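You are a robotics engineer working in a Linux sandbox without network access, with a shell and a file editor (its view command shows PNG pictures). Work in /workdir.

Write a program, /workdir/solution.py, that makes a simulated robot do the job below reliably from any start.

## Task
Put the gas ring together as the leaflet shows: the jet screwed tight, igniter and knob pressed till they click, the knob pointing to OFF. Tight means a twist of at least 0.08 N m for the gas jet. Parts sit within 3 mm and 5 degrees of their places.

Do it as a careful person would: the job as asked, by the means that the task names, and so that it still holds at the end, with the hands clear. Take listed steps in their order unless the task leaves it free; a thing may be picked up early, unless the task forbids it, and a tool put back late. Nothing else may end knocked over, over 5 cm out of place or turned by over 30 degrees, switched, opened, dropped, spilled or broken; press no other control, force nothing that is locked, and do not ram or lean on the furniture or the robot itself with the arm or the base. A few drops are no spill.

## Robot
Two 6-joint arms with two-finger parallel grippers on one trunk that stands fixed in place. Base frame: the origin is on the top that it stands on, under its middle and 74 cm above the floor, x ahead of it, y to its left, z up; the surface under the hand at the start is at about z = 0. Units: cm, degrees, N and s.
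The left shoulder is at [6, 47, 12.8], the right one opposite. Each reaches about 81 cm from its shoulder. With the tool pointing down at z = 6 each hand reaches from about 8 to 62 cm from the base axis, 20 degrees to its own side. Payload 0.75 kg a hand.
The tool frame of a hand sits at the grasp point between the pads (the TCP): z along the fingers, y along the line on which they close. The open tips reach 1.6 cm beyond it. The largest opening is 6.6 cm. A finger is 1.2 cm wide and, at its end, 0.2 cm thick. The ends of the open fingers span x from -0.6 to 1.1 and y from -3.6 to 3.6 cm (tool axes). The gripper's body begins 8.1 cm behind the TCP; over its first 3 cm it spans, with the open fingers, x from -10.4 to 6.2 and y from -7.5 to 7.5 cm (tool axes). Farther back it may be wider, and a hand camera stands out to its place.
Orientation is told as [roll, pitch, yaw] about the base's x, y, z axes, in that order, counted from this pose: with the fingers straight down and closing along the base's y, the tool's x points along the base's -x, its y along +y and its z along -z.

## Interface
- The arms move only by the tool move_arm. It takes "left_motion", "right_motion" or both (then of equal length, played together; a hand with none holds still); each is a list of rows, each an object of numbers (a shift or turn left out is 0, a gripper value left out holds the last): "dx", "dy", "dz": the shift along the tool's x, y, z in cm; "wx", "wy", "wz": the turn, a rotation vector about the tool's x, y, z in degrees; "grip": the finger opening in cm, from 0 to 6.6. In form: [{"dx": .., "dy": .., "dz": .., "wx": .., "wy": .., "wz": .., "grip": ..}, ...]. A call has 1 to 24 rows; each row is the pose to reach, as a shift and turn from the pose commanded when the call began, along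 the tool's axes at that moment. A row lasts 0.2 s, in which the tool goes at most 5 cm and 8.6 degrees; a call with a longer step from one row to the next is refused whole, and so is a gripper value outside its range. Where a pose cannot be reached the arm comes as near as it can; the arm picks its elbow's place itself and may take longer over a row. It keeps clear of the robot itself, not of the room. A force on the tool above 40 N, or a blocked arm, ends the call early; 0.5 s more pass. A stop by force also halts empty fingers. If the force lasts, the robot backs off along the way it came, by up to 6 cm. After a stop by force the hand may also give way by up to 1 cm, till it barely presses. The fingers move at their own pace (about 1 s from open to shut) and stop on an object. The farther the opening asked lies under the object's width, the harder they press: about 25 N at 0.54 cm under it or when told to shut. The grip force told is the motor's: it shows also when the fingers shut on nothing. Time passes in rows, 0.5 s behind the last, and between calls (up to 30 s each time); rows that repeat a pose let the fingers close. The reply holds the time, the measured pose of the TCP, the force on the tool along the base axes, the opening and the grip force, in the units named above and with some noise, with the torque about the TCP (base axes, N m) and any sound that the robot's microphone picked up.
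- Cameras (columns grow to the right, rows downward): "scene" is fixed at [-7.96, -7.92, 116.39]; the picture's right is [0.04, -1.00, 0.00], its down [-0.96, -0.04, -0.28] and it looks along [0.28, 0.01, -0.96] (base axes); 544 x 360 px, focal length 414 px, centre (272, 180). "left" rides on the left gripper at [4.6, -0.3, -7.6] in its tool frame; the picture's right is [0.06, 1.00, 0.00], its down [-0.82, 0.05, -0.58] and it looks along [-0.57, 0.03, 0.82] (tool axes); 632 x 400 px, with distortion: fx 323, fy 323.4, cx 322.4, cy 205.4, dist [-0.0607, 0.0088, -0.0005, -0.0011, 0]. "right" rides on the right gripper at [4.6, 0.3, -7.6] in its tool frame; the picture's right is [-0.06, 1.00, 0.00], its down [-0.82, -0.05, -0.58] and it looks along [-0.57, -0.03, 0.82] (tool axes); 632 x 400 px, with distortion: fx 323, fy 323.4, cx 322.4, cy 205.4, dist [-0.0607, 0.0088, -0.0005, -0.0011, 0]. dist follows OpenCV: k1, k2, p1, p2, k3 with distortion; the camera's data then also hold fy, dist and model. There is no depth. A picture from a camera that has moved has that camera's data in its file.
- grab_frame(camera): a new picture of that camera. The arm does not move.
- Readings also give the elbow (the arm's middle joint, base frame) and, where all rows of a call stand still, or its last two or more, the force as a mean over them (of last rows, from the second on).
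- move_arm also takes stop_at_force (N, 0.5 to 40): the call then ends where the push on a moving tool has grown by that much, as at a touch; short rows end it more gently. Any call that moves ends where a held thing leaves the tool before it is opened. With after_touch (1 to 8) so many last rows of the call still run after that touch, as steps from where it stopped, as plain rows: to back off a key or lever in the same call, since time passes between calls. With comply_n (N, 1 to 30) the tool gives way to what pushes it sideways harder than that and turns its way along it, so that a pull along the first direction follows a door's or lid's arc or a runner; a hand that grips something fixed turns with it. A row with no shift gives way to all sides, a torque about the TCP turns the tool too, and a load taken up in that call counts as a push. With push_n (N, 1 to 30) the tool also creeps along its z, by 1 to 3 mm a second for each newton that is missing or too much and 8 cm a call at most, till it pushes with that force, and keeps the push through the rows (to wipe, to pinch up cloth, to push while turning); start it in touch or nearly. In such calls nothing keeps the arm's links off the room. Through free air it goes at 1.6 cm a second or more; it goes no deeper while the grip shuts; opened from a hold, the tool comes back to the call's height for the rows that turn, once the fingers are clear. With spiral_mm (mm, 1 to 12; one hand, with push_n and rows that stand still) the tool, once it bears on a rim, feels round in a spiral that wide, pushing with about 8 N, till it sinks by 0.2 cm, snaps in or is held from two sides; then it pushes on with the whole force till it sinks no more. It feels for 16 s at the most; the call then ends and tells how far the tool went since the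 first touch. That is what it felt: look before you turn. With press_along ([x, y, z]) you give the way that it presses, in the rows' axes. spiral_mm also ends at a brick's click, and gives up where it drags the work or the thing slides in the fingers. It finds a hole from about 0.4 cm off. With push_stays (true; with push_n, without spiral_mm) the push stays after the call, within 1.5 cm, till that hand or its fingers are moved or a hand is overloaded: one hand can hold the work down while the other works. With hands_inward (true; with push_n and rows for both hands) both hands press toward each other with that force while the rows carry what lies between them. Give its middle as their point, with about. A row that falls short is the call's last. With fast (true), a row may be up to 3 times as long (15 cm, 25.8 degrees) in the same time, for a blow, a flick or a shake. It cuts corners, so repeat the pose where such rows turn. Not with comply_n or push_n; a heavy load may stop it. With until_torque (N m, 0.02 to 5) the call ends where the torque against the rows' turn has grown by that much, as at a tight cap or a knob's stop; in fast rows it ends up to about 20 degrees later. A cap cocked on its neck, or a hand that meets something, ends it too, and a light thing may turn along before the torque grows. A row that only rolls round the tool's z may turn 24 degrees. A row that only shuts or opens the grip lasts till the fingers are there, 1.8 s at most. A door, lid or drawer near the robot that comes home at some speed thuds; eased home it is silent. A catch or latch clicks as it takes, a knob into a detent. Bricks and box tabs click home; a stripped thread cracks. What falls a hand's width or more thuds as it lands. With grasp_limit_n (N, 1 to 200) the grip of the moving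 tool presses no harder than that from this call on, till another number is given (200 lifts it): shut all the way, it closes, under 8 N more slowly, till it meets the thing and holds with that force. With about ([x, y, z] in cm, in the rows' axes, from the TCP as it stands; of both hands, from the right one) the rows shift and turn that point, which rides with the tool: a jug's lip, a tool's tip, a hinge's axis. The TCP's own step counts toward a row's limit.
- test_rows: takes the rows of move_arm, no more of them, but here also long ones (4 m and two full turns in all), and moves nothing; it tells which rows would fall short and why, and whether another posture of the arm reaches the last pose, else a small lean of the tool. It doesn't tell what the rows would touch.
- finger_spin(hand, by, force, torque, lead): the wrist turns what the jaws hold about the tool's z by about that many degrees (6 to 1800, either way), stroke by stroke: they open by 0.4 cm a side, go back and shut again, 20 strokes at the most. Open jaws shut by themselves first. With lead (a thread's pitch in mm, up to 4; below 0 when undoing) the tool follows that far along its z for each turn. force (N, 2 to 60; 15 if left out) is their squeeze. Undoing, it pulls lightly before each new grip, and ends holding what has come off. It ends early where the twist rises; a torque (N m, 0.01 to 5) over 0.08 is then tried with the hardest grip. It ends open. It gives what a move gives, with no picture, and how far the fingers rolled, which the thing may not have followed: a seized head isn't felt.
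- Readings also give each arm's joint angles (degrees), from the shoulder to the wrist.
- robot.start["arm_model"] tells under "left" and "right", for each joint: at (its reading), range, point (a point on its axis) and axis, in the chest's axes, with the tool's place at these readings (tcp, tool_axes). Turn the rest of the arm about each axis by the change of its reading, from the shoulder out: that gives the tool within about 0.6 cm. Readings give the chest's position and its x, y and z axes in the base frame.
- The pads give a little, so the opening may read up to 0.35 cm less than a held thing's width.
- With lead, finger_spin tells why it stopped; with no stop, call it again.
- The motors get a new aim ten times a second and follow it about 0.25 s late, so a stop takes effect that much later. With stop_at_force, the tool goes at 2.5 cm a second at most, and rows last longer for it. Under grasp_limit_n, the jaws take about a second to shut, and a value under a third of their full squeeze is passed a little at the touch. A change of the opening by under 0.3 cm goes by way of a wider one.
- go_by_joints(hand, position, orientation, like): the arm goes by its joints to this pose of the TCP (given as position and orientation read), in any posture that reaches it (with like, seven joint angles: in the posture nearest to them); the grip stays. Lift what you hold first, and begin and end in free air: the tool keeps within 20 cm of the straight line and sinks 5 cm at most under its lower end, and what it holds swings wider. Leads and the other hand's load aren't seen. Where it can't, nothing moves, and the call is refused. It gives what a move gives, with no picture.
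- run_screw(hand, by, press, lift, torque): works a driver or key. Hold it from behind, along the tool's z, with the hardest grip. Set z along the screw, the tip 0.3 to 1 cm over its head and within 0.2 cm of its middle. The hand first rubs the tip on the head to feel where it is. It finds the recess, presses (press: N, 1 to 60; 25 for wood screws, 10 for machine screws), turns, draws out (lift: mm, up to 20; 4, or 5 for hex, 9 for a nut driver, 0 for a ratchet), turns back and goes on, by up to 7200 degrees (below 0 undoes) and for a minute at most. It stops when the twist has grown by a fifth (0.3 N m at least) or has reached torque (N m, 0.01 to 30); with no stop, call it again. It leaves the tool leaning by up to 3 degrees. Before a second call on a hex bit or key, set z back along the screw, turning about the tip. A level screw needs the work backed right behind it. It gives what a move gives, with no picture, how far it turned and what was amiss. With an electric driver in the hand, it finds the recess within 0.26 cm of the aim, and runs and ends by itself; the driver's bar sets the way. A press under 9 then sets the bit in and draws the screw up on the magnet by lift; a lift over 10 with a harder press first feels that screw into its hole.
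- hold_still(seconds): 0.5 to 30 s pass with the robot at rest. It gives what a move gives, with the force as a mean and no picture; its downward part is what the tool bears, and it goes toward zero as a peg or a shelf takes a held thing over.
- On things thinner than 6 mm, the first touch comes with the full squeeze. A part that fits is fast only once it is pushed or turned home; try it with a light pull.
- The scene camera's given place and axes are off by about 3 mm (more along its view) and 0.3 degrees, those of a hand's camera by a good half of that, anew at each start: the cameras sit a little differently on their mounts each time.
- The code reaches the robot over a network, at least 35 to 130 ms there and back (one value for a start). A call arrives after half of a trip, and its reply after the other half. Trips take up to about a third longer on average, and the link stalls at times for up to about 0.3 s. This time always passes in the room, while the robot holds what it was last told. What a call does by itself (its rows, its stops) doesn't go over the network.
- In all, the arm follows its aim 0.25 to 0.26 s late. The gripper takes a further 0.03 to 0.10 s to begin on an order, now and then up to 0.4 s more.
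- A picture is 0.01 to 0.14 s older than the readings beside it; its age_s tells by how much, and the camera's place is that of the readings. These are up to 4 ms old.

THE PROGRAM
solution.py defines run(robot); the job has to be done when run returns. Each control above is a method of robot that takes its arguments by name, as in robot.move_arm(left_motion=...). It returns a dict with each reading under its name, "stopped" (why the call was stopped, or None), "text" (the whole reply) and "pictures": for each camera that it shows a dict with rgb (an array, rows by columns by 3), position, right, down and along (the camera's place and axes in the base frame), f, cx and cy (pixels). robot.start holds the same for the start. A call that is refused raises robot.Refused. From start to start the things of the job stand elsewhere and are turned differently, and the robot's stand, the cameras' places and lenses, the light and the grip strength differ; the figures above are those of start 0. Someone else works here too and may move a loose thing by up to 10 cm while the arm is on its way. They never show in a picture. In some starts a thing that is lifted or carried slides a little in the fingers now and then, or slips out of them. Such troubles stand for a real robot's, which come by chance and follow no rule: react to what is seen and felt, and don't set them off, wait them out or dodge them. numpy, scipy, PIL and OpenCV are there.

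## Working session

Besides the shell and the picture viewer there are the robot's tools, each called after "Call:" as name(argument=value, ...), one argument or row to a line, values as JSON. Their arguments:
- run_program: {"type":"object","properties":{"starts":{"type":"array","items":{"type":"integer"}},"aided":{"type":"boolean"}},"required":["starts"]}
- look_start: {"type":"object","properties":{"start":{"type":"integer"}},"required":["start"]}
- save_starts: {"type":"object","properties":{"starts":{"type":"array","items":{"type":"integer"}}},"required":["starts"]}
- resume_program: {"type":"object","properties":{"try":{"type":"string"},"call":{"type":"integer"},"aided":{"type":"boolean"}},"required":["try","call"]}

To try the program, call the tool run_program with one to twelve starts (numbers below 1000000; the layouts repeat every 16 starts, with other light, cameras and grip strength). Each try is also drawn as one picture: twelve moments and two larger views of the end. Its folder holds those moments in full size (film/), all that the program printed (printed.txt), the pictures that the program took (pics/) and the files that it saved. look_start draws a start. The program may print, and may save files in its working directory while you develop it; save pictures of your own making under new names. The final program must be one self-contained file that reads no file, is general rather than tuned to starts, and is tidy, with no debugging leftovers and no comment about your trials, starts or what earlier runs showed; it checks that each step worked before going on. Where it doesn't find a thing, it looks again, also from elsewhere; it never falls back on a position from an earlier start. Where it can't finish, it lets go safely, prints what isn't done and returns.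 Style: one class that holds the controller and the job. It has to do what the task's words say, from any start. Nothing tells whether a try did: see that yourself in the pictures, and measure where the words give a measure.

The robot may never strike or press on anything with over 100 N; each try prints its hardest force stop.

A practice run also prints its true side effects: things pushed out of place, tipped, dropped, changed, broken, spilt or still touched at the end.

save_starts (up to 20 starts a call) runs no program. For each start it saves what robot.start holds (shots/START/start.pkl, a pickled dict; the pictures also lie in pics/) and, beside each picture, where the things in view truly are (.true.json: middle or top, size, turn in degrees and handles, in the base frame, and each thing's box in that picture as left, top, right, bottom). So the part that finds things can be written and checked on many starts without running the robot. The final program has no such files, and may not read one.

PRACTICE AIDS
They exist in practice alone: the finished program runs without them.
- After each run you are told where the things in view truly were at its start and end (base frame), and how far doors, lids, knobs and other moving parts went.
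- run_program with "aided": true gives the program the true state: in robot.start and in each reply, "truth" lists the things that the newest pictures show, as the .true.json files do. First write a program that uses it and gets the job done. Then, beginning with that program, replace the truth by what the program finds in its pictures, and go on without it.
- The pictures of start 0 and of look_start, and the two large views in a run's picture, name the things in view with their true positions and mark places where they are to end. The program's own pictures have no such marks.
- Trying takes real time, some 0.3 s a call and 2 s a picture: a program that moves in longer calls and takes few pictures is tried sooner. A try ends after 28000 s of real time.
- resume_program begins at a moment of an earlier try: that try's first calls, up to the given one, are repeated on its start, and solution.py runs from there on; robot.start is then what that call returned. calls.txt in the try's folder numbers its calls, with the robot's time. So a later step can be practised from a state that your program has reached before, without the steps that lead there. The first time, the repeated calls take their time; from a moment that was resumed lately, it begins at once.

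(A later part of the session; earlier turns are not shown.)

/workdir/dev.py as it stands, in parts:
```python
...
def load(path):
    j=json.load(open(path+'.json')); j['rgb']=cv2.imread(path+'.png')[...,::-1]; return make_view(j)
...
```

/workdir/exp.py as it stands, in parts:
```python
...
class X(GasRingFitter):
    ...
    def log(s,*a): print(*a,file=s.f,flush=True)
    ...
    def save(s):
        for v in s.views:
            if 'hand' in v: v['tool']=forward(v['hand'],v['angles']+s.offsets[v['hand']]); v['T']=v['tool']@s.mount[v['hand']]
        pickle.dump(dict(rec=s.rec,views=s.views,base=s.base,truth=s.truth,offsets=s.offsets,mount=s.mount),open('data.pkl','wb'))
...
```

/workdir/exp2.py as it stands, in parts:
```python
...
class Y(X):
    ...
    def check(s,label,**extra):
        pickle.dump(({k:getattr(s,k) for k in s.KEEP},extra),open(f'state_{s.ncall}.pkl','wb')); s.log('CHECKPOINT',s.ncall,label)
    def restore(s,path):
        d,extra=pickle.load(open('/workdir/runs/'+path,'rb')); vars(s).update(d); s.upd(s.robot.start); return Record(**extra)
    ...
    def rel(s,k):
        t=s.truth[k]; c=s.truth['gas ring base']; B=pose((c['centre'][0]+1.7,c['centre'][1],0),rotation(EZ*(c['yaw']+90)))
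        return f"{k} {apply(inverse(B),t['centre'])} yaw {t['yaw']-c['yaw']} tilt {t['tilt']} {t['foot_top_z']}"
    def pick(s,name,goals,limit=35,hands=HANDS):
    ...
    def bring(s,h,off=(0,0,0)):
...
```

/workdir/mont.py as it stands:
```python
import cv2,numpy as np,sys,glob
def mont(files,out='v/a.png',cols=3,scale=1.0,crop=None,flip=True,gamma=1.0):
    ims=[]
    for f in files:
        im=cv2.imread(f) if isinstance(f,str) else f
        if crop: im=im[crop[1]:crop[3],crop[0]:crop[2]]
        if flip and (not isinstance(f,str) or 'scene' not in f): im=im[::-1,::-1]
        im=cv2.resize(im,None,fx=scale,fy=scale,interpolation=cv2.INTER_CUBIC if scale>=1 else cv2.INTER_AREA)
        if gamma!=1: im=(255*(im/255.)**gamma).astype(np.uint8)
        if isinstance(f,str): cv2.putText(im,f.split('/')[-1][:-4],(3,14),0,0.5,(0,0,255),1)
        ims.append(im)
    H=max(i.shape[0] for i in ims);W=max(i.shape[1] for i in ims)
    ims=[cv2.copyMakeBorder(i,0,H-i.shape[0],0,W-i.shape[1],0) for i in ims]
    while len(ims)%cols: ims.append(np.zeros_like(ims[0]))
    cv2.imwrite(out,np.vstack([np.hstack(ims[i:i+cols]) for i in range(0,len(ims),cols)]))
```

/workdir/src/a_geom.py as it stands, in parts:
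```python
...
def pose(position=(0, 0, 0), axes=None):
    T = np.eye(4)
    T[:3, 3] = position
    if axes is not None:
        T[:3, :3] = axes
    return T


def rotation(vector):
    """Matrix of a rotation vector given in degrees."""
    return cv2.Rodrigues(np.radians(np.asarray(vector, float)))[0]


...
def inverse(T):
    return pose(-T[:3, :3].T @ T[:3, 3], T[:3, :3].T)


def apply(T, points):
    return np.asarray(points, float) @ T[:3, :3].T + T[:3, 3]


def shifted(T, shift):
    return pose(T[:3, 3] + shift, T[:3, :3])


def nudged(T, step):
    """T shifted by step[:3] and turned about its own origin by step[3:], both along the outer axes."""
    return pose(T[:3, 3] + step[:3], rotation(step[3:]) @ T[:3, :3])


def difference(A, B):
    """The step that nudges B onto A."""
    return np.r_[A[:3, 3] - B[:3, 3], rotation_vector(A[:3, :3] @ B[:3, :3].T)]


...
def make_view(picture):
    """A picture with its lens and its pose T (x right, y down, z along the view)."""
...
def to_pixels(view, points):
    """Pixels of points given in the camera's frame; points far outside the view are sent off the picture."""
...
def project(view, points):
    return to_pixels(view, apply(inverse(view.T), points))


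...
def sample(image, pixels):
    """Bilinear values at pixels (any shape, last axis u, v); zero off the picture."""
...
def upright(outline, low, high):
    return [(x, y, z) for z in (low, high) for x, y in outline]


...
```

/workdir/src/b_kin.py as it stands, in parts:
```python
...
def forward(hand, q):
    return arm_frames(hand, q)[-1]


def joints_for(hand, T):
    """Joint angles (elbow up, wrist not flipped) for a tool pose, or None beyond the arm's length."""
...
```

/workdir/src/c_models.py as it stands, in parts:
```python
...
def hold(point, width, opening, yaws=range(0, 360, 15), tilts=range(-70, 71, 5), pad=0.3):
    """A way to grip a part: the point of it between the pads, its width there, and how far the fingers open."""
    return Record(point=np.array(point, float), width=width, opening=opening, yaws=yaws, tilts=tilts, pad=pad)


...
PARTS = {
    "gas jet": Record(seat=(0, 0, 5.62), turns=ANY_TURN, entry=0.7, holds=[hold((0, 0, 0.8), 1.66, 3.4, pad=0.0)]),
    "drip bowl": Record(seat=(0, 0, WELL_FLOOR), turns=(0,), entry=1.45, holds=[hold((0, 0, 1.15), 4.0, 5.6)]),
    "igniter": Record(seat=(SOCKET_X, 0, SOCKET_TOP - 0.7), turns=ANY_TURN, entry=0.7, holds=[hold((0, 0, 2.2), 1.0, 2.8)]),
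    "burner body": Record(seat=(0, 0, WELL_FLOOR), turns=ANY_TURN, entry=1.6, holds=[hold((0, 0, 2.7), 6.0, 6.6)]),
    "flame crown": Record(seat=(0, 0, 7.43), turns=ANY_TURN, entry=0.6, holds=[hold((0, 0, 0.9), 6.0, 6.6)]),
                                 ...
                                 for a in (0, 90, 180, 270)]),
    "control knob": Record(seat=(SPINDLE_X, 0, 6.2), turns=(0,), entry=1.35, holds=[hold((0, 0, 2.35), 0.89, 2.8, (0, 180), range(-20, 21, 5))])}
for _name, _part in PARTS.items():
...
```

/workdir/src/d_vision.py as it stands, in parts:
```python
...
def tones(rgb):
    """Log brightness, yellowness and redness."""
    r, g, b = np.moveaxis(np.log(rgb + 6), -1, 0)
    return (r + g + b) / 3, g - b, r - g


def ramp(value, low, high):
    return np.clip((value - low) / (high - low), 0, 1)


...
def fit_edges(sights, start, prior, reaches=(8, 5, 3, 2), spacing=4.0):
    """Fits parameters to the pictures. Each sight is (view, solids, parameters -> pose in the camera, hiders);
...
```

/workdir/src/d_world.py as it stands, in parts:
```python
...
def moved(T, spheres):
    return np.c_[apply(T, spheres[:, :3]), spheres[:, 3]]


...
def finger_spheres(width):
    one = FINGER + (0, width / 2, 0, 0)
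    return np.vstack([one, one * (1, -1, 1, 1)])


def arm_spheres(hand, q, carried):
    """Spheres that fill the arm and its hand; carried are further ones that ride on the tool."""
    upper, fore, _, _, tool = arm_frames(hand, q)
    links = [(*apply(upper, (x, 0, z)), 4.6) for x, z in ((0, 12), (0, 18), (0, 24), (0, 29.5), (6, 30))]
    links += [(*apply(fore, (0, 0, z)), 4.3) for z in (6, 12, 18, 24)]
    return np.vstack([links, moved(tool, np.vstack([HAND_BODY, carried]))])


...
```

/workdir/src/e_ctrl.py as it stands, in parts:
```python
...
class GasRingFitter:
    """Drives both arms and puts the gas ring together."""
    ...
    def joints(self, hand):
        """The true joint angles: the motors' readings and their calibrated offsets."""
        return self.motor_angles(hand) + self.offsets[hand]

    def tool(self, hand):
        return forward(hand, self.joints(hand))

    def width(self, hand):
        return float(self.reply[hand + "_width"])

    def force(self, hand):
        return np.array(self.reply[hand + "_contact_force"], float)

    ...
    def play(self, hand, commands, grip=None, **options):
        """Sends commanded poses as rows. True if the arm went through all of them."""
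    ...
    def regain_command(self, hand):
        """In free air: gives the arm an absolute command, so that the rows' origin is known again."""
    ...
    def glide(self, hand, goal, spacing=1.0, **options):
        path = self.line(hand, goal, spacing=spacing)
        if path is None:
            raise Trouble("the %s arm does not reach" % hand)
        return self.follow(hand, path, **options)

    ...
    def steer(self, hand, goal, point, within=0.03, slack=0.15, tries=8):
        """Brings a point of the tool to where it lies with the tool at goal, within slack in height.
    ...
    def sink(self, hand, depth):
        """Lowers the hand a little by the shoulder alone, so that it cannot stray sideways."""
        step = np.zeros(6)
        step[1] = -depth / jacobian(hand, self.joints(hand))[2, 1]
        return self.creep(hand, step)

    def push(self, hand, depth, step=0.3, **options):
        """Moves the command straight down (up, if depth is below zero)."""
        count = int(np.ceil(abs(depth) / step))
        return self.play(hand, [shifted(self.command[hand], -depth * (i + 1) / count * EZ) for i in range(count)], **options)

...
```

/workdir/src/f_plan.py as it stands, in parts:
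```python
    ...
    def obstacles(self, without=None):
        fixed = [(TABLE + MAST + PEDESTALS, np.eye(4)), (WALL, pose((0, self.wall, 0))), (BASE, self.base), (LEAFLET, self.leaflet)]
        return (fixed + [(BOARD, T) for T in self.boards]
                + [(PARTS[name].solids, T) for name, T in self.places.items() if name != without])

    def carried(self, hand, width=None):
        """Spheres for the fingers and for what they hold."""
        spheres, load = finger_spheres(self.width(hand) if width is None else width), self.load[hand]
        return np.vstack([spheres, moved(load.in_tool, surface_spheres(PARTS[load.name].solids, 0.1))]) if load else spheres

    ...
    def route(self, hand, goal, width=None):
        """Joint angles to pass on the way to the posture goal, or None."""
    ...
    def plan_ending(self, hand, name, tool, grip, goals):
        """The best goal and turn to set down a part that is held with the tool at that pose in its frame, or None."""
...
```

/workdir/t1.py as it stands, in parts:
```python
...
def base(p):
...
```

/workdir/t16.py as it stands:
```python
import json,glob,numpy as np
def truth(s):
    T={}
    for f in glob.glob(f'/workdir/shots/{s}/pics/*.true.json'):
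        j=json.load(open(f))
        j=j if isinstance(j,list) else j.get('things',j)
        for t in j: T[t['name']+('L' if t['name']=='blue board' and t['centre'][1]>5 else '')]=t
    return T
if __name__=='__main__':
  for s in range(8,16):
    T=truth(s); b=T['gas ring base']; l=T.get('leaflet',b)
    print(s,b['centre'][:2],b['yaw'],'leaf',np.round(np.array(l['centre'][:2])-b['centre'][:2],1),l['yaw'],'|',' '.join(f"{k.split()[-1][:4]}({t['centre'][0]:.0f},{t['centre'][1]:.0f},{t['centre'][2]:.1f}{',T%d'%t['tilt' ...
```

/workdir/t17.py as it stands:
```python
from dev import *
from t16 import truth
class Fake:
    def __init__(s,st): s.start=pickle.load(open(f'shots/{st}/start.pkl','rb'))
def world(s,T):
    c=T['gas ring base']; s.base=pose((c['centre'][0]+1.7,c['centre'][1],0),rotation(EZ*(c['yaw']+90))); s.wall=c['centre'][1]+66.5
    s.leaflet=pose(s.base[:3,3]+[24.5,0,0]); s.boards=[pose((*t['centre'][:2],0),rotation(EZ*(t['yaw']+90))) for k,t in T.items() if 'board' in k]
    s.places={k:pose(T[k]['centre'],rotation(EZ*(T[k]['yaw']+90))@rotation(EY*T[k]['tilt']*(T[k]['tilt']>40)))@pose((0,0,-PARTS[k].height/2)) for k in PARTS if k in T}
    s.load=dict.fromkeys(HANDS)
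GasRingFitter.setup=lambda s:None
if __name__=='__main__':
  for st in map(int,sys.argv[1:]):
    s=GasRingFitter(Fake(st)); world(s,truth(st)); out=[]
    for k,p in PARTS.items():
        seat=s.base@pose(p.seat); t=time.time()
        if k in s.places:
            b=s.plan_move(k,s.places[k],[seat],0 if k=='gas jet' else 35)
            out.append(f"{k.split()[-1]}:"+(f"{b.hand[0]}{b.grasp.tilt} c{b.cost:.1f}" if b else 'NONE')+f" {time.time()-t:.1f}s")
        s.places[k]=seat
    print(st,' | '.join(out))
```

View /workdir/runs/018_start2/film.png

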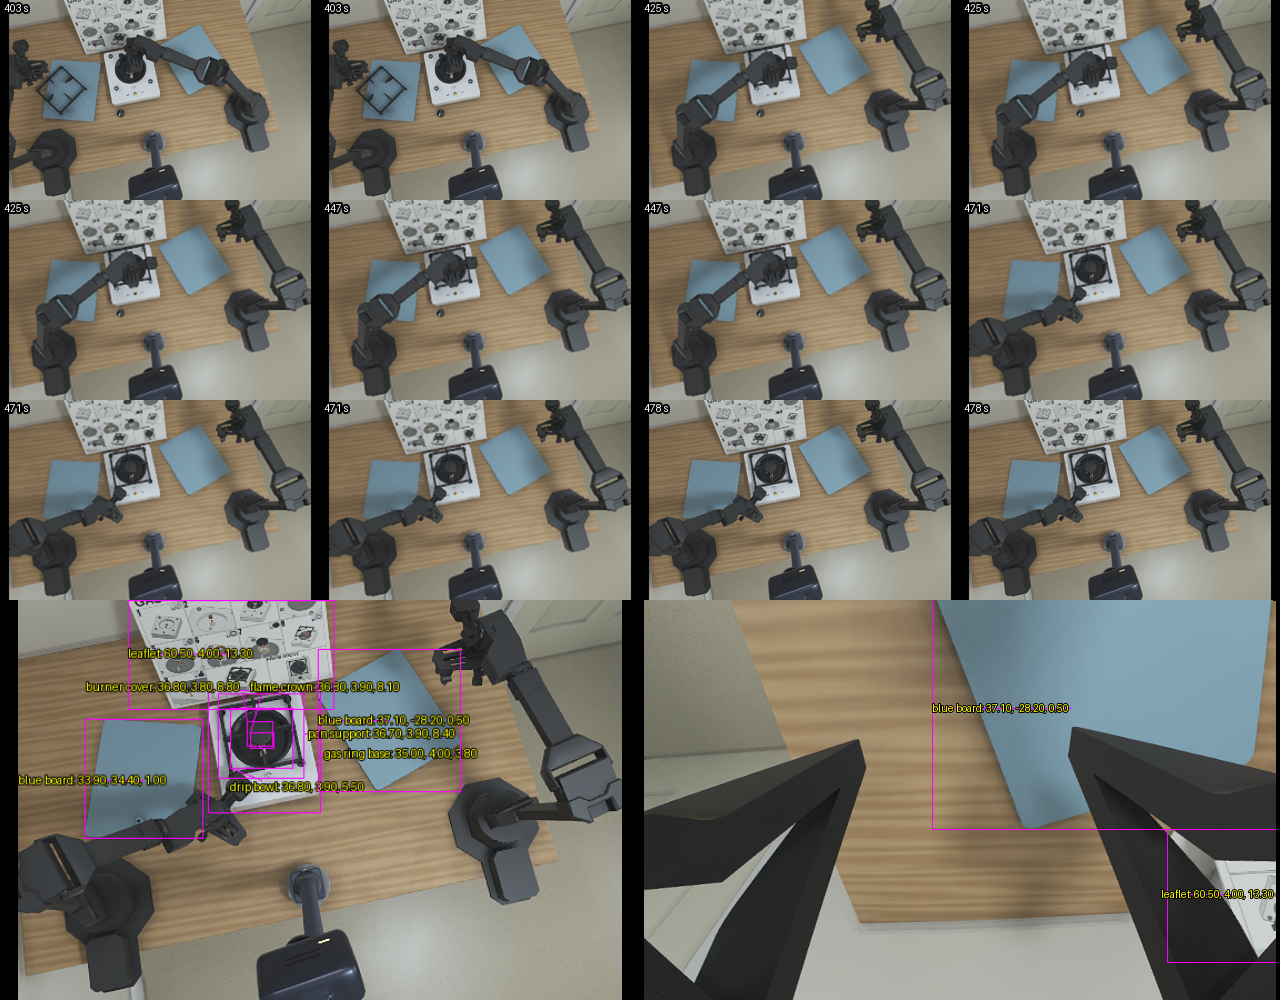

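```bash
cd /workdir; sed -n 256,264p runs/017_start2/calls.txt; sed -n 256,264p runs/018_start2/calls.txt; cat > t24.py <<'EOF'
from dev import *
from t17 import Fake
d,e=pickle.load(open('runs/017_start2/state_261.pkl','rb'))
s=GasRingFitter(Fake(2)); vars(s).update(d); h='left'
R=pickle.load(open('runs/017_start2/data.pkl','rb'))['rec']
for r in R[-30:-18]: print(r[1],r[2],r[3])
q0=joints_for(h,s.command[h])+s.offsets[h]
s.joints=lambda hh: q0 if hh==h else joints_for(hh,s.command[hh])
s.width=lambda hh:.86
L=s.load[h]; part=PARTS[L.name]; end=s.plan_ending(h,L.name,inverse(L.in_tool),L.hold,[s.base@pose(part.seat)])
goal=shifted(end.pose@inverse(L.in_tool),(part.entry+3.5)*EZ); q1=joints_for(h,goal)
p=s.route(h,q1); print(q0,p)
for a,b in zip([q0]+p,p):
    for q in np.linspace(a,b,6): print(forward(h,q)[:3,3],s.gap(h,[q],s.carried(h),s.obstacles()))
EOF
python t24.py
```

```text
256 457.5 s move_arm
257 458.3 s move_arm
258 459.1 s move_arm
259 460.3 s move_arm
260 461.7 s move_arm
261 461.8 s grab_frame
262 467.4 s move_arm
263 469.2 s move_arm
264 470.2 s move_arm
256 457.5 s move_arm
257 458.3 s move_arm
258 459.1 s move_arm
259 460.3 s move_arm
260 461.7 s move_arm
261 461.8 s grab_frame
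262 462.8 s move_arm
263 464.6 s move_arm
264 465.6 s move_arm
[ 75.14   8.17 116.11  -8.45  52.26  48.36] [ 75.05   7.9  116.03  -8.35  52.34  48.11] [-0.2  0.3 -0.4]
[ 75.18   8.21 116.08  -8.22  52.08  48.56] [ 75.05   7.9  116.03  -7.88  51.74  48.63] [ 0.  -0.5  1.5]
[ 74.96   9.66 117.47  -7.97  48.3   48.49] [ 74.74   9.57 117.45  -7.6   48.31  48.15] [-0.4 -0.5  1.7]
[ 74.75   9.88 117.64  -7.38  48.41  47.82] [ 74.74   9.72 117.45  -7.44  48.78  48.12] [-0.7 -1.5  0.5]
[ 74.76   9.85 117.69  -7.39  48.71  48.24] [ 74.74   8.6  117.45  -7.44  48.84  48.29] [ 0.2 -0.3 -1.3]
[ 74.8    9.87 117.64  -7.48  48.51  48.03] [ 74.74   8.4  117.45  -7.44  48.11  47.9 ] [ 0.2 -2.8 -1.3]
[ 74.76   9.68 117.73  -7.49  48.19  48.  ] [ 74.74   8.4  117.45  -7.44  48.11  47.9 ] [ 1.1 -3.   0.9]
[ 74.87   6.78 115.12  -7.1   54.26  47.51] [ 75.05   5.31 114.35  -7.24  54.3   47.57] [ 0.  -0.2 -1.7]
[ 68.39  14.89  81.05   0.52  84.75 -88.87] [ 68.13  14.53  80.22   0.79  84.87 -89.27] [-1.3  3.4 -2. ]
[  66.9    23.96   72.69    2.19   84.78 -119.03] [  66.71   23.99   72.22    2.38   84.91 -119.3 ] [0.3 0.3 0.7]
[  66.86   24.78   74.24    1.91   82.72 -119.22] [  66.68   24.42   74.42    1.97   82.29 -119.52] [ 0.3 -0.7  0.5]
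[  67.     25.02   76.19    1.8    80.34 -119.04] [  67.25   24.73   76.26    1.48   79.99 -118.94] [ 0.6 -0.4  0.9]
[ 73.87   4.89 114.61  -4.51  55.35  51.6 ] [array([ 73.87,   2.32, 111.52,  -4.25,  60.99,  51.09]), array([  65.68,   23.48,   67.56,    4.75,   91.53, -114.64]), array([  65.68,   23.91,   72.62,    4.76,   86.06, -115.1 ])]
[17.37 12.33  7.56] 1.5
[17.38 12.31  8.16] 1.5
[17.38 12.3   8.75] 1.5
[17.38 12.3   9.35] 1.5
[17.38 12.31  9.96] 1.5
[17.37 12.33 10.56] 1.5
[17.37 12.33 10.56] 1.5
[18.64 10.13 12.1 ] 1.5
[19.91  8.17 13.57] 1.5
[21.17  6.46 14.96] 1.5
[22.43  5.03 16.28] 1.5
[23.66  3.89 17.5 ] 1.5
[23.66  3.89 17.5 ] 1.5
[23.67  3.87 16.9 ] 1.5
[23.68  3.86 16.3 ] 1.5
[23.68  3.86 15.7 ] 1.5
[23.67  3.87 15.1 ] 1.5
[23.66  3.89 14.5 ] 1.5
```

```bash
cd /workdir; ls runs/018_start2/pics | tail; ls runs/018_start2/film; ls runs/017_start2/pics | tail -8
```

```text
00_403s.png
01_403s.png
02_425s.png
03_425s.png
04_425s.png
05_447s.png
06_447s.png
07_471s.png
08_471s.png
09_471s.png
10_478s.png
11_478s.png
295_left.json
295_left.png
299_left.json
299_left.png
307_left.json
307_left.png
321_left.json
321_left.pngls: cannot access 'runs/018_start2/pics': No such file or directory
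```

```bash
cd /workdir; cp solution.py e_sink.py; cat > solution.py <<'EOF'
def run(robot):
    print(robot.start['text'][:900])
    robot.grab_frame(camera='left')
EOF
```

```text
(no output)
```

Call:
resume_program(
  try="017_start2",
  call=262,
  aided=true,
)

```text
start 2: the program ran to its end; ended at 466 s after 1 calls; force stops 0; side effects: none; picture: runs/019_start2/film.png
truly, at the start (base frame, cm): gas ring base middle [35.0, 4.0, 3.8], turned -90.0 degrees; drip bowl middle [48.7, -36.3, 1.9], turned 149.0 degrees; burner body middle [28.7, -31.5, 2.7], turned -65.0 degrees; flame crown middle [19.1, -21.1, 1.3], turned 148.0 degrees; burner cover middle [22.0, -40.8, 0.7], turned -102.0 degrees; pan support middle [34.4, 39.1, 3.4], turned 126.0 degrees; gas jet middle [15.7, 24.0, 0.9], turned -134.0 degrees; igniter middle [30.8, 19.3, 1.7], turned -6.0 degrees; control knob middle [17.4, 13.1, 1.2], turned 66.0 degrees; blue board middle [37.1, -28.2, 0.5], turned -72.0 degrees; leaflet middle [60.5, 4.0, 13.3], turned -90.0 degrees; blue board middle [33.9, 34.4, 1.0], turned -106.0 degrees
truly, at the end (base frame, cm): gas ring base middle [35.0, 4.0, 3.8], turned -90.0 degrees; drip bowl middle [36.8, 3.9, 5.5], turned -94.0 degrees; burner body middle [36.7, 4.0, 6.3], turned -76.0 degrees; flame crown middle [36.8, 3.9, 8.1], turned -121.0 degrees; burner cover middle [36.8, 3.8, 8.8], turned 150.0 degrees; pan support middle [36.7, 3.9, 8.4], turned 90.0 degrees; igniter middle [33.0, 4.0, 6.4], turned 48.0 degrees; control knob middle [18.8, 14.4, 1.2], turned -19.0 degrees; blue board middle [37.1, -28.2, 0.5], turned -72.0 degrees; blue board middle [33.9, 34.4, 1.0], turned -106.0 degrees; leaflet middle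 [60.5, 4.0, 13.3], turned -90.0 degrees
time_s: 466.4
left_position: [18.92, 12.64, 15.61]
left_orientation: [1.0, 1.0, -118.3]
left_contact_force: [0.7, -3.9, 1.0]
left_wrist_torque: [0.02, 0.03, -0.01]
left_width: 0.01
left_grip_force: 25.9
left_joint angles: [70.2, 2.9, 0.0, 100.4, -1.5, 76.7, -47.8]
left_elbow: [8.48, 40.16, 42.61]
right_position: [35.55, -40.73, 22.13]
right_orientation: [0.8, -1.9, -3.2]
right_contact_force: [0.2, -1.1, -1.0]
right_wrist_torque: [0.02, 0.0, -0.02]
right_width: 6.58
right_grip_force: 0.0
right_joint angles: [11.8, -12.1, 0.0, 104.6, 0.3, 85.6, 15.0]
right_elbow: [5.32, -47.12, 43.43]
left joints allow a turn about the tool's z of: [120.0, -220.0]
chest position: [0.0, 0.01, 12.8]
chest axes: [[1.0, 0.0, 0.0], [0.0, 1.0, 0.0], [0.0, 0.0, 1.0]]
stopped in row 19 (left hand): the held thing left the tool; the commanded pose is now the measured one
```

```bash
cd /workdir
python - <<'EOF'
s=open('src/c_models.py').read()
s=s.replace("holds=[hold((0, 0, 2.35), 0.89, 2.8, (0, 180), range(-20, 21, 5))])}","holds=[hold((0, 0, 1.35), 3.46, 5.2, (90, 270), range(-20, 21, 5), 0.35)])}")
open('src/c_models.py','w').write(s)
EOF
cat > solution.py <<'EOF'
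import sys; sys.path.insert(0,'/workdir')
from exp2 import *
def run(robot):
    s=Y(robot); e=s.restore('017_start2/state_248.pkl'); name='control knob'; part=PARTS[name]
    def err(): return apply(s.tool(h),pt)-apply(goal,pt)
    try:
        h=s.pick(name,[s.base@pose(part.seat)])
        goal,on=s.bring(h); pt=s.load[h].in_tool[:3,3]
        s.check(name+' above',h=h,goal=goal,on=on)
        for trial,off in enumerate([(0,0),(0,0),(0,0),(0,0),(.12,0),(-.12,0),(0,.12),(0,-.12),(.2,0),(-.2,0),(0,.2),(0,-.2)]):
            n=s.ncall
            if trial:
                s.glide(h,shifted(goal,2.6*EZ))
            ok=s.steer(h,shifted(goal,(*off,1.75)),pt,.05,.2)
            out=[f'{off} {ok} {s.ncall-n} {err()}']
            for i in range(7):
                s.sink(h,.25); out.append(f'{err()} {s.force(h)[2]:.0f}')
                if err()[2]<.85 or s.force(h)[2]>9: break
            s.log(' | '.join(out),s.rel(name)[12:])
            for i in range(8):
                s.sink(h,-.5)
                if err()[2]>1.6: break
    finally: s.save()
EOF
```

```text
(no output)
```

Call:
resume_program(
  try="017_start2",
  call=248,
  aided=true,
)

```text
start 2: the program crashed; ended at 447 s after 0 calls; force stops 0; side effects: none; picture: runs/020_start2/film.png
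truly, at the start (base frame, cm): gas ring base middle [35.0, 4.0, 3.8], turned -90.0 degrees; drip bowl middle [48.7, -36.3, 1.9], turned 149.0 degrees; burner body middle [28.7, -31.5, 2.7], turned -65.0 degrees; flame crown middle [19.1, -21.1, 1.3], turned 148.0 degrees; burner cover middle [22.0, -40.8, 0.7], turned -102.0 degrees; pan support middle [34.4, 39.1, 3.4], turned 126.0 degrees; gas jet middle [15.7, 24.0, 0.9], turned -134.0 degrees; igniter middle [30.8, 19.3, 1.7], turned -6.0 degrees; control knob middle [17.4, 13.1, 1.2], turned 66.0 degrees; blue board middle [37.1, -28.2, 0.5], turned -72.0 degrees; leaflet middle [60.5, 4.0, 13.3], turned -90.0 degrees; blue board middle [33.9, 34.4, 1.0], turned -106.0 degrees
truly, at the end (base frame, cm): gas ring base middle [35.0, 4.0, 3.8], turned -90.0 degrees; drip bowl middle [36.8, 3.9, 5.5], turned -94.0 degrees; burner body middle [36.7, 4.0, 6.3], turned -76.0 degrees; flame crown middle [36.8, 3.9, 8.1], turned -121.0 degrees; burner cover middle [36.8, 3.8, 8.8], turned 150.0 degrees; pan support middle [36.7, 3.9, 8.4], turned 90.0 degrees; igniter middle [33.0, 4.0, 6.4], turned 48.0 degrees; control knob middle [17.4, 13.1, 1.2], turned 66.0 degrees; blue board middle [37.1, -28.2, 0.5], turned -72.0 degrees; leaflet middle [60.5, 4.0, 13.3], turned -90.0 degrees; blue board middle [33.9, 34.4, 1.0], turned -106.0 degrees
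Traceback (most recent call last):
  File "solution.py", line 7, in run
    h=s.pick(name,[s.base@pose(part.seat)])
  File "/workdir/exp2.py", line 29, in pick
    plan=s.plan_move(name,s.places[name],goals,limit,hands); h=plan.hand; g=plan.grasp
                                                               ^^^^^^^^^
AttributeError: 'NoneType' object has no attribute 'hand'
```

```bash
cd /workdir; d=$(ls -d runs/* | tail -1); echo $d; cat $d/log.txt
```

```text
runs/020_start2
```

```bash
cd /workdir
python - <<'EOF'
s=open('src/c_models.py').read()
s=s.replace("holds=[hold((0, 0, 1.35), 3.46, 5.2, (90, 270), range(-20, 21, 5), 0.35)])}","holds=[hold((0, 0, 1.4), 1.4, 3.2, (0, 180), range(-25, 26, 5))])}")
open('src/c_models.py','w').write(s)
EOF
```

```text
(no output)
```

Call:
resume_program(
  try="017_start2",
  call=248,
  aided=true,
)

```text
start 2: the program ran to its end; ended at 607 s after 173 calls; force stops 0; side effects: ring knob is still touched; picture: runs/021_start2/film.png
truly, at the start (base frame, cm): gas ring base middle [35.0, 4.0, 3.8], turned -90.0 degrees; drip bowl middle [48.7, -36.3, 1.9], turned 149.0 degrees; burner body middle [28.7, -31.5, 2.7], turned -65.0 degrees; flame crown middle [19.1, -21.1, 1.3], turned 148.0 degrees; burner cover middle [22.0, -40.8, 0.7], turned -102.0 degrees; pan support middle [34.4, 39.1, 3.4], turned 126.0 degrees; gas jet middle [15.7, 24.0, 0.9], turned -134.0 degrees; igniter middle [30.8, 19.3, 1.7], turned -6.0 degrees; control knob middle [17.4, 13.1, 1.2], turned 66.0 degrees; blue board middle [37.1, -28.2, 0.5], turned -72.0 degrees; leaflet middle [60.5, 4.0, 13.3], turned -90.0 degrees; blue board middle [33.9, 34.4, 1.0], turned -106.0 degrees
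truly, at the end (base frame, cm): gas ring base middle [35.0, 4.0, 3.8], turned -90.0 degrees; drip bowl middle [36.8, 3.9, 5.5], turned -94.0 degrees; burner body middle [36.7, 4.0, 6.3], turned -76.0 degrees; flame crown middle [36.8, 3.9, 8.1], turned -121.0 degrees; burner cover middle [36.8, 3.8, 8.8], turned 150.0 degrees; pan support middle [36.7, 3.9, 8.4], turned 90.0 degrees; igniter middle [33.0, 4.0, 6.4], turned 48.0 degrees; control knob middle [24.3, 3.4, 9.0], turned -89.0 degrees; blue board middle [37.1, -28.2, 0.5], turned -72.0 degrees; blue board middle [33.9, 34.4, 1.0], turned -106.0 degrees; leaflet middle [60.5, 4.0, 13.3], turned -90.0 degrees
```

```bash
cd /workdir; d=$(ls -d runs/* | tail -1); echo $d; cat $d/log.txt
```

```text
runs/021_start2
PICK control knob left yaw 0 tilt 5 cost 0.4753517770632584
 seen 0.5755776975099014 [-0.31 -0.02 -0.03 -0.06  0.14  0.31] [0.01 0.01 0.04 0.23 0.26 0.45] 0.84
#254  down [ 0.07 -0.09  0.04  0.13 -0.34 -0.06] F [ 0.1 -1.2  1.7] w 3.19 0.1
#257  down [-0.02  0.02 -0.09  0.15  0.11  0.12] F [-0.3  0.7  1.9] w 3.17 0.0
#258  shut [-0.06  0.01  0.06 -0.01  0.16 -0.22] F [-0.4 -0.4  5.5] w 1.3 32.9
#259  lifted [ 0.03 -0.03  0.21 -0.33 -0.04 -0.14] F [ 0.5  0.7 -2.1] w 1.3 33.5
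 inhand [ 0.2  -0.01 -0.08  0.18 -5.57 -2.68] [0.01 0.   0.03 0.24 0.65 0.37] 0.87 0
 load [-0.   -0.01  0.05  0.07  1.52 -0.51] 0.88/120 0.98/49 0.00/0 0.00/0 0.77/10 0.93/13 0.17/1 0.32/12 0.42/20 base [ 0.08  0.01  0.07  0.31 -0.36  0.11] 
  off [ 0.03 -0.11  3.42 -0.32  1.77  0.46] control knob [-12.4  -0.2  10.7] yaw 0.0 tilt 5 [9.3, 12.1]
#265  glided [ 0.01 -0.09  2.3  -0.17  0.04  0.16] F [-0.6 -0.8  1. ] w 1.3 33.3
#272  steered True 8 [-0.02 -0.    1.83  0.39 -0.33  0.02] F [ 1.3 -4.2  0.3] w 1.3 32.8
 load [-0.01  0.   -0.01  0.02  0.62 -0.01] 0.89/121 0.86/42 0.00/0 0.00/0 0.86/12 0.93/13 0.17/1 0.56/15 0.43/23 base [ 0.06  0.03  0.05  0.26 -0.28  0.14] 
  off [ 0.01 -0.06  1.85  0.5   0.19 -0.09] control knob [-12.5  -0.1   9.1] yaw 0.0 tilt 3 [7.8, 10.4]
#281  steered True 8 [ 0.05  0.01  1.54  0.76  0.26 -0.02] F [-0.2  0.2  0.7] w 1.3 32.8
CHECKPOINT 281 control knob above
(0, 0) True 2 [-0.03  0.02  1.59] | [ 0.09 -0.03  1.41] 0 | [ 0.11 -0.09  1.36] 4 | [0.08 0.03 1.28] 6 | [0.08 0.04 1.26] 10  [-12.4  -0.1   8.5] yaw 0.0 tilt 4 [7.1, 9.9]
(0, 0) True 3 [ 0.04 -0.01  1.75] | [0.13 0.05 1.46] -1 | [0.09 0.05 1.39] 0 | [0.07 0.11 1.19] 4 | [0.03 0.11 0.88] 1 | [0.02 0.16 0.51] 1  [-12.4   0.    7.8] yaw 0.0 tilt 5 [6.4, 9.2]
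(0, 0) True 3 [ 0.01 -0.03  1.76] | [ 0.03 -0.08  1.54] -0 | [ 0.03 -0.03  1.34] 1 | [ 0.04 -0.01  1.29] 3 | [ 0.05 -0.    1.29] 6 | [0.06 0.01 1.26] 9  [-12.4  -0.1   8.5] yaw 0.0 tilt 5 [7.1, 9.9]
(0, 0) True 2 [-0.04  0.02  1.89] | [-0.06  0.04  1.69] 1 | [-0.08  0.1   1.34] 2 | [-0.01  0.14  1.24] 4 | [0.   0.14 0.87] 2 | [0.   0.15 0.68] 2  [-12.4   0.    8. ] yaw 0.0 tilt 5 [6.6, 9.4]
(0.12, 0) True 5 [0.12 0.03 1.57] | [0.12 0.22 1.36] -1 | [0.09 0.23 1.33] 2 | [0.01 0.16 1.02] 1 | [0.01 0.14 0.81] 1  [-12.4   0.    8.1] yaw 0.0 tilt 4 [6.7, 9.5]
(-0.12, 0) True 6 [-0.09 -0.02  1.6 ] | [-0.15  0.01  1.58] 1 | [-0.08  0.08  1.32] 2 | [-0.01  0.15  0.99] 2 | [0.01 0.14 0.74] 2  [-12.4   0.    8. ] yaw 0.0 tilt 5 [6.6, 9.4]
(0, 0.12) True 9 [0.06 0.16 1.65] | [0.02 0.24 1.29] 2 | [0.02 0.21 1.27] 4 | [0.02 0.16 0.9 ] 1 | [0.04 0.15 0.73] 2  [-12.4   0.    8. ] yaw 0.0 tilt 4 [6.6, 9.4]
(0, -0.12) True 2 [ 0.03 -0.1   1.82] | [ 0.1  -0.22  1.78] 0 | [ 0.07 -0.14  1.43] 0 | [ 0.08 -0.15  1.42] 5 | [ 0.09 -0.18  1.42] 6 | [ 0.09 -0.22  1.42] 11  [-12.4  -0.4   8.7] yaw 0.0 tilt 4 [7.3, 10.1]
(0.2, 0) True 6 [ 0.2  -0.02  1.55] | [ 0.2  -0.12  1.42] 5 | [ 0.2  -0.12  1.41] 8 | [ 0.21 -0.12  1.41] 10  [-12.3  -0.2   8.7] yaw 0.0 tilt 3 [7.3, 10.0]
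(-0.2, 0) False 9 [-0.16  0.15  1.71] | [-0.24  0.1   1.66] 1 | [-0.26  0.14  1.48] 3 | [-0.26  0.14  1.47] 8 | [-0.25  0.14  1.46] 10  [-12.7   0.    8.7] yaw 0.0 tilt 5 [7.3, 10.1]
(0, 0.2) True 7 [0.01 0.23 1.71] | [0.01 0.13 1.45] 1 | [0.01 0.11 1.3 ] -0 | [0.01 0.15 1.02] 1 | [0.01 0.15 0.88] 1 | [0.02 0.15 0.58] 1  [-12.4   0.    7.8] yaw 1.0 tilt 4 [6.4, 9.2]
(0, -0.2) True 2 [-0.03 -0.2   1.69] | [ 0.06 -0.36  1.57] -0 | [ 0.05 -0.37  1.45] 4 | [ 0.05 -0.38  1.44] 6 | [ 0.05 -0.39  1.44] 9  [-12.4  -0.5   8.7] yaw 1.0 tilt 4 [7.3, 10.1]
```

```bash
cd /workdir
cat > solution.py <<'EOF'
import sys; sys.path.insert(0,'/workdir')
from exp2 import *
def run(robot):
    s=Y(robot); e=s.restore('021_start2/state_281.pkl'); h=e.h; goal=shifted(e.goal,(0.01,.15,0)); name='control knob'; pt=s.load[h].in_tool[:3,3]
    def err(): return apply(s.tool(h),pt)-apply(goal,pt)
    s.log(s.width(h),err())
    try:
        for trial,(off,mm) in enumerate([((0,-.3),5),((.3,0),5),((-.3,0),5),((0,.3),5),((0,-.3),9),((.3,0),9),((-.3,0),9),((0,.3),9)]):
            n=s.ncall
            if trial:
                s.regain_command(h); s.glide(h,shifted(goal,2.6*EZ))
            ok=s.steer(h,shifted(goal,(*off,1.75)),pt,.07,.2,4)
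            out=[f'{off} {mm} {ok} {s.ncall-n} {err()}']
            for i in range(7):
                s.sink(h,.25)
                if err()[2]<.85 or s.force(h)[2]>3: break
            out.append(f'{err()} {s.force(h)[2]:.0f}'); t=s.reply['time_s']
            s.play(h,[s.command[h]]*2,push_n=5,spiral_mm=mm,press_along=(s.tool(h)[:3,:3].T@-EZ).tolist())
            out.append(f'{err()} {s.force(h)} {s.reply["time_s"]-t:.1f}s')
            s.log(' | '.join(out),s.rel(name)[12:])
            for i in range(8):
                s.push(h,-.7)
                if err()[2]>1.8: break
    finally: s.save()
EOF
```

```text
(no output)
```

Call:
resume_program(
  try="021_start2",
  call=281,
  aided=true,
)

```text
start 2: the program ran to its end; ended at 633 s after 100 calls; force stops 0; side effects: ring knob is still touched; picture: runs/022_start2/film.png
truly, at the start (base frame, cm): gas ring base middle [35.0, 4.0, 3.8], turned -90.0 degrees; drip bowl middle [48.7, -36.3, 1.9], turned 149.0 degrees; burner body middle [28.7, -31.5, 2.7], turned -65.0 degrees; flame crown middle [19.1, -21.1, 1.3], turned 148.0 degrees; burner cover middle [22.0, -40.8, 0.7], turned -102.0 degrees; pan support middle [34.4, 39.1, 3.4], turned 126.0 degrees; gas jet middle [15.7, 24.0, 0.9], turned -134.0 degrees; igniter middle [30.8, 19.3, 1.7], turned -6.0 degrees; control knob middle [17.4, 13.1, 1.2], turned 66.0 degrees; blue board middle [37.1, -28.2, 0.5], turned -72.0 degrees; leaflet middle [60.5, 4.0, 13.3], turned -90.0 degrees; blue board middle [33.9, 34.4, 1.0], turned -106.0 degrees
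truly, at the end (base frame, cm): gas ring base middle [35.0, 4.0, 3.8], turned -90.0 degrees; drip bowl middle [36.8, 3.9, 5.5], turned -94.0 degrees; burner body middle [36.7, 4.0, 6.3], turned -76.0 degrees; flame crown middle [36.8, 3.9, 8.1], turned -121.0 degrees; burner cover middle [36.8, 3.8, 8.8], turned 150.0 degrees; pan support middle [36.7, 3.9, 8.4], turned 90.0 degrees; igniter middle [33.0, 4.0, 6.4], turned 48.0 degrees; control knob middle [24.2, 3.9, 9.3], turned -83.0 degrees; blue board middle [37.1, -28.2, 0.5], turned -72.0 degrees; blue board middle [33.9, 34.4, 1.0], turned -106.0 degrees; leaflet middle [60.5, 4.0, 13.3], turned -90.0 degrees
```

```bash
cd /workdir; d=$(ls -d runs/* | tail -1); echo $d; cat $d/log.txt
```

```text
runs/022_start2
1.28 [ 0.01 -0.16  1.52]
    #288 t=497.2 ['the left tool went since the first touch: [-0.03, 0.13, -1.14]', 'heard: snap', 'stopped in row 2 (left hand): it sank and bears again, or is held from two sides; the commanded pose is now the measured one']
(0, -0.3) 5 True 3 [-0.04 -0.34  1.71] | [ 0.01 -0.15  1.33] 4 | [ 0.   -0.02  0.16] [-1.2  1.3 -1.6] 5.6s  [-12.5   0.    7.4] yaw 5.0 tilt 2 [6.1, 8.7]
    #289 t=498.4 ['heard: pop']
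    #303 t=512.2 ['the left tool went since the first touch: [0.0, -0.03, -0.06]', 'heard: snap', 'stopped in row 2 (left hand): it sank and bears again, or is held from two sides; the commanded pose is now the measured one']
(0.3, 0) 5 True 5 [ 0.34 -0.06  1.77] | [0.   0.01 0.69] 1 | [-0.01 -0.03  0.17] [-0.6  1.7 -2.2] 1.9s  [-12.5   0.    7.4] yaw 5.0 tilt 1 [6.2, 8.7]
    #304 t=513.4 ['heard: pop']
    #316 t=531.2 ['the left tool went since the first touch: [0.28, 0.06, -1.3]', 'heard: snap', 'stopped in row 2 (left hand): it sank and bears again, or is held from two sides; the commanded pose is now the measured one']
(-0.3, 0) 5 True 6 [-0.34 -0.08  1.65] | [-0.28 -0.1   1.47] 4 | [ 0.01 -0.02  0.16] [-0.9  0.9 -1.2] 7.0s  [-12.5   0.    7.4] yaw 6.0 tilt 2 [6.2, 8.7]
    #317 t=532.4 ['heard: pop']
    #327 t=551.7 ['the left tool went since the first touch: [-0.06, -0.28, -1.3]', 'heard: snap', 'stopped in row 2 (left hand): it sank and bears again, or is held from two sides; the commanded pose is now the measured one']
(0, 0.3) 5 True 4 [0.06 0.32 1.6 ] | [0.09 0.23 1.45] 5 | [ 0.02 -0.05  0.19] [-1.4  1.9 -1. ] 10.7s  [-12.5   0.    7.4] yaw 7.0 tilt 2 [6.1, 8.7]
    #328 t=552.9 ['heard: pop']
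    #339 t=568.8 ['the left tool went since the first touch: [0.07, 0.29, -1.29]', 'heard: snap', 'stopped in row 2 (left hand): it sank and bears again, or is held from two sides; the commanded pose is now the measured one']
(0, -0.3) 9 True 4 [-0.01 -0.29  1.65] | [-0.04 -0.35  1.45] 6 | [ 0.   -0.02  0.16] [-1.4  1.3  0.1] 6.3s  [-12.5   0.    7.4] yaw 7.0 tilt 2 [6.1, 8.7]
    #340 t=570.0 ['heard: pop']
    #352 t=582.6 ['the left tool went since the first touch: [-0.01, 0.01, -0.07]', 'heard: snap', 'stopped in row 2 (left hand): it sank and bears again, or is held from two sides; the commanded pose is now the measured one']
(0.3, 0) 9 True 4 [ 0.3  -0.03  1.65] | [ 0.07 -0.05  1.21] 8 | [-0.01 -0.04  0.16] [-1.   1.4 -1. ] 2.1s  [-12.5   0.    7.4] yaw 7.0 tilt 2 [6.1, 8.7]
    #353 t=583.8 ['heard: pop']
    #365 t=600.7 ['the left tool went since the first touch: [0.28, -0.14, -1.29]', 'heard: snap', 'stopped in row 2 (left hand): it sank and bears again, or is held from two sides; the commanded pose is now the measured one']
(-0.3, 0) 9 True 6 [-0.2  -0.02  1.62] | [-0.26  0.09  1.46] 5 | [ 0.   -0.04  0.17] [ 0.1  0.2 -2.1] 6.6s  [-12.5   0.    7.4] yaw 8.0 tilt 2 [6.1, 8.7]
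    #366 t=601.9 ['heard: pop']
    #379 t=630.1 ['the left tool went since the first touch: [0.68, -0.22, -0.03]']
(0, 0.3) 9 True 6 [0.09 0.17 1.72] | [-0.02  0.41  1.44] 5 | [0.67 0.21 1.42] [1.5 3.5 8.9] 16.8s  [-11.8   0.2   8.7] yaw 8.0 tilt 2 [7.4, 10.0]
```

```bash
cd /workdir
python - <<'EOF'
from dev import *
from t16 import truth
for st in range(16):
    d=pickle.load(open(f'shots/{st}/start.pkl','rb')); T=truth(st); p=d['pictures']['scene']
    print(st,*[np.round(d[k]).astype(int) for k in ('left_position','left_orientation','right_position','right_orientation')],'cam',np.round(p['position']).astype(int),round(p['f']),p['rgb'].shape[:2],T['gas ring base']['centre'][:2],T['gas ring base']['yaw'],'|',d['left_joint angles'][4],d['right_joint angles'][4],round(d['left_width'],1))
EOF
```

```text
0 [33 12 24] [1 1 0] [ 31 -17  24] [-1  1  0] cam [ -8  -8 116] 414 (360, 544) [35.0, -6.0] -90.0 | 0.0 0.0 6.6
1 [36 22 24] [1 1 0] [ 32 -14  24] [-1  0  0] cam [ -3 -14 121] 444 (360, 544) [30.0, -6.0] -90.0 | 0.0 0.0 6.6
2 [34 10 24] [1 0 0] [ 42 -33  24] [0 1 0] cam [ -5  -2 122] 456 (360, 544) [35.0, 4.0] -90.0 | 0.0 0.0 6.6
3 [34 10 24] [1 0 0] [ 30 -18  24] [-1  0  0] cam [-14   9 116] 427 (360, 544) [35.0, -1.5] -92.0 | 0.0 0.0 6.6
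4 [28  7 27] [1 0 0] [ 31 -17  28] [-1  0  0] cam [  2 -14 120] 419 (360, 544) [35.0, -6.0] -90.0 | 0.0 0.0 6.6
5 [30 29 28] [0 1 0] [29 -3 24] [-1  0  0] cam [ -3  21 120] 459 (360, 544) [34.3, 4.7] -90.0 | 0.0 0.1 6.6
6 [35  5 24] [1 0 0] [ 28 -21  30] [-1  1  0] cam [  0  -7 121] 472 (360, 544) [34.3, -6.2] -88.0 | 0.0 0.1 6.6
7 [31 28 31] [0 1 0] [29 -3 27] [-1  0  0] cam [-24 -31 141] 494 (360, 544) [30.0, 4.0] -90.0 | 0.0 0.0 6.6
8 [40 47 20] [0 1 0] [ 26 -33  35] [0 0 0] cam [-14 -15 121] 473 (360, 544) [28.3, -6.3] -92.0 | -0.2 0.0 6.6
9 [35  4 24] [1 1 0] [ 35 -23  24] [0 1 0] cam [ -63 -147   92] 494 (360, 544) [35.0, -6.0] -90.0 | 0.1 0.2 6.6
10 [30 18 24] [1 1 0] [ 27 -11  29] [-1  0  0] cam [ -4   9 111] 380 (360, 544) [35.0, 4.0] -90.0 | 0.1 0.1 6.6
11 [29  3 24] [1 0 0] [ 27 -22  31] [-1  0  0] cam [-41 -66  67] 407 (360, 544) [33.7, -6.4] -92.0 | 0.0 0.0 6.6
12 [33 13 24] [1 0 0] [ 32 -15  24] [-1  1  0] cam [-13  38 142] 494 (360, 544) [35.0, -1.0] -90.0 | 0.1 0.1 6.6
13 [30 35 29] [0 1 0] [ 40 -47  20] [0 1 0] cam [ -8   2 111] 428 (360, 544) [35.0, 9.0] -90.0 | 0.1 -0.2 6.6
14 [28  8 28] [1 0 0] [ 42 -33  24] [0 1 0] cam [-16 -12 147] 494 (360, 544) [35.0, -5.8] -92.0 | 0.1 -0.1 6.6
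15 [31 16 24] [1 1 0] [35 -6 24] [-1  1  0] cam [-22  28 150] 494 (360, 544) [33.8, 8.3] -91.0 | 0.1 0.0 6.6
```

```bash
cd /workdir; cat > src/g_survey.py <<'EOF'

    # ------------------------------------------------------------ finding the base

    def scene_view(self):
        """A picture of the fixed camera, with the arms masked."""
        view = make_view(self.robot.grab_frame(camera="scene")["pictures"]["scene"])
        for hand in HANDS:
            spheres = moved(inverse(view.T), arm_spheres(hand, self.joints(hand), finger_spheres(self.width(hand))))
            for pixel, (_, _, depth, radius) in zip(to_pixels(view, spheres[:, :3]), spheres):
                cv2.circle(view.free, tuple(map(int, pixel)), int(view.lens[0, 0] * (radius + 0.5) / max(depth, 10)), 0, -1)
        return view

    @staticmethod
    def base_in_scene(view):
        """The base's pose as the fixed camera shows it, or None: a white deck on a coloured table, then its edges."""
        light, yellow, red = tones(cv2.GaussianBlur(view.rgb, (0, 0), 1.0))
        table = project(view, [(x, y, 0) for x in range(5, 55, 2) for y in range(-55, 56, 2)])
        table = table[sample(view.free, table) > 0.99]
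        brightest = np.argsort(sample(light, table))[-len(table) // 16:]
        white = [np.median(sample(tone, table[brightest])) for tone in (light, yellow, red)]
        whiteness = (ramp(light - white[0], -0.9, -0.4) * ramp(np.hypot(yellow - white[1], red - white[2]), 0.2, 0.08) - 0.5) * view.free
        deck = [(x, y, DECK) for x in np.arange(-14.5, 10, 2) for y in np.arange(-10.5, 11, 3)]
        shell = np.array(upright(BASE_OUTLINE, 0, DECK))
        guesses = []
        for x, y, yaw in itertools.product(range(20, 54, 2), range(-24, 25, 2), range(-30, 31, 10)):
            T = pose((x, y, 0), rotation(yaw * EZ))
            hull = cv2.convexHull(project(view, apply(T, shell)).astype(np.float32))[:, 0]
            around = hull.mean(0) + 1.22 * (np.linspace(hull, np.roll(hull, 1, 0), 6) - hull.mean(0))
            guesses.append((sample(whiteness.astype(np.float32), project(view, apply(T, deck))).mean()
                            - 0.7 * sample(whiteness.astype(np.float32), around).mean(), T))
        camera, best = inverse(view.T), None
        for _, T in sorted(guesses, key=lambda guess: -guess[0])[:12]:
            def place(x, T=T):
                return nudged(T, (x[0], x[1], 0, 0, 0, x[2]))
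            x, _, (match,) = fit_edges([(view, BASE, lambda x: camera @ place(x), ())], np.zeros(3), lambda x: x / (3, 3, 8), (8, 6, 4, 2), 2.5)
            if best is None or match.count > best.match.count:
                best = Record(T=place(x), match=match)
        return best
EOF
cat > t25.py <<'EOF'
from dev import *
from t17 import Fake, truth
for st in map(int,sys.argv[1:]):
    f=Fake(st); f.grab_frame=lambda camera: f.start; s=GasRingFitter(f); t=time.time(); v=s.scene_view(); b=s.base_in_scene(v)
    c=truth(st)['gas ring base']; B=pose((c['centre'][0]+1.7,c['centre'][1],0),rotation(EZ*(c['yaw']+90)))
    print(st,difference(b.T,B),b.match,round(time.time()-t,1))
EOF
python t25.py $(seq 0 15)
```

```text
0 [-0.03  0.4   0.    0.    0.    0.45] namespace(share=np.float64(0.7774294670846394), count=248) 1.5
1 [ 0.01  0.34  0.    0.    0.   -0.02] namespace(share=np.float64(0.7699386503067485), count=251) 1.3
2 [ 0.34 -0.41  0.    0.    0.    0.15] namespace(share=np.float64(0.7737003058103975), count=253) 1.4
3 [ 0.25 -0.17  0.    0.    0.    0.19] namespace(share=np.float64(0.7746031746031746), count=244) 1.4
4 [ 0.33  0.06  0.    0.    0.   -0.06] namespace(share=np.float64(0.7333333333333333), count=198) 1.3
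5 [ 0.55  0.44  0.    0.    0.   -0.6 ] namespace(share=np.float64(0.8046647230320699), count=276) 1.7
6 [ 0.4   0.22  0.    0.    0.   -0.71] namespace(share=np.float64(0.7716262975778547), count=223) 1.2
7 [-1.25 -1.21  0.    0.    0.   -0.11] namespace(share=np.float64(0.7511520737327189), count=163) 1.3
8 [-0.62  0.34  0.    0.    0.   -0.37] namespace(share=np.float64(0.7936893203883495), count=327) 1.4
9 [ 16.55 -11.47   0.     0.     0.   -23.38] namespace(share=np.float64(0.25412541254125415), count=77) 1.3
10 [0.51 0.1  0.   0.   0.   0.79] namespace(share=np.float64(0.7628205128205128), count=238) 1.4
11 [-0.28 -0.07  0.    0.    0.   -0.08] namespace(share=np.float64(0.8625), count=276) 1.4
12 [-0.18  0.18  0.    0.    0.    0.33] namespace(share=np.float64(0.8108108108108109), count=210) 1.3
13 [ 0.53 -0.81  0.    0.    0.   -0.22] namespace(share=np.float64(0.8155339805825242), count=336) 1.4
14 [-0.59  0.03  0.    0.    0.   -0.11] namespace(share=np.float64(0.7942122186495176), count=247) 1.4
15 [0.35 0.11 0.   0.   0.   0.23] namespace(share=np.float64(0.7309236947791165), count=182) 1.4
```

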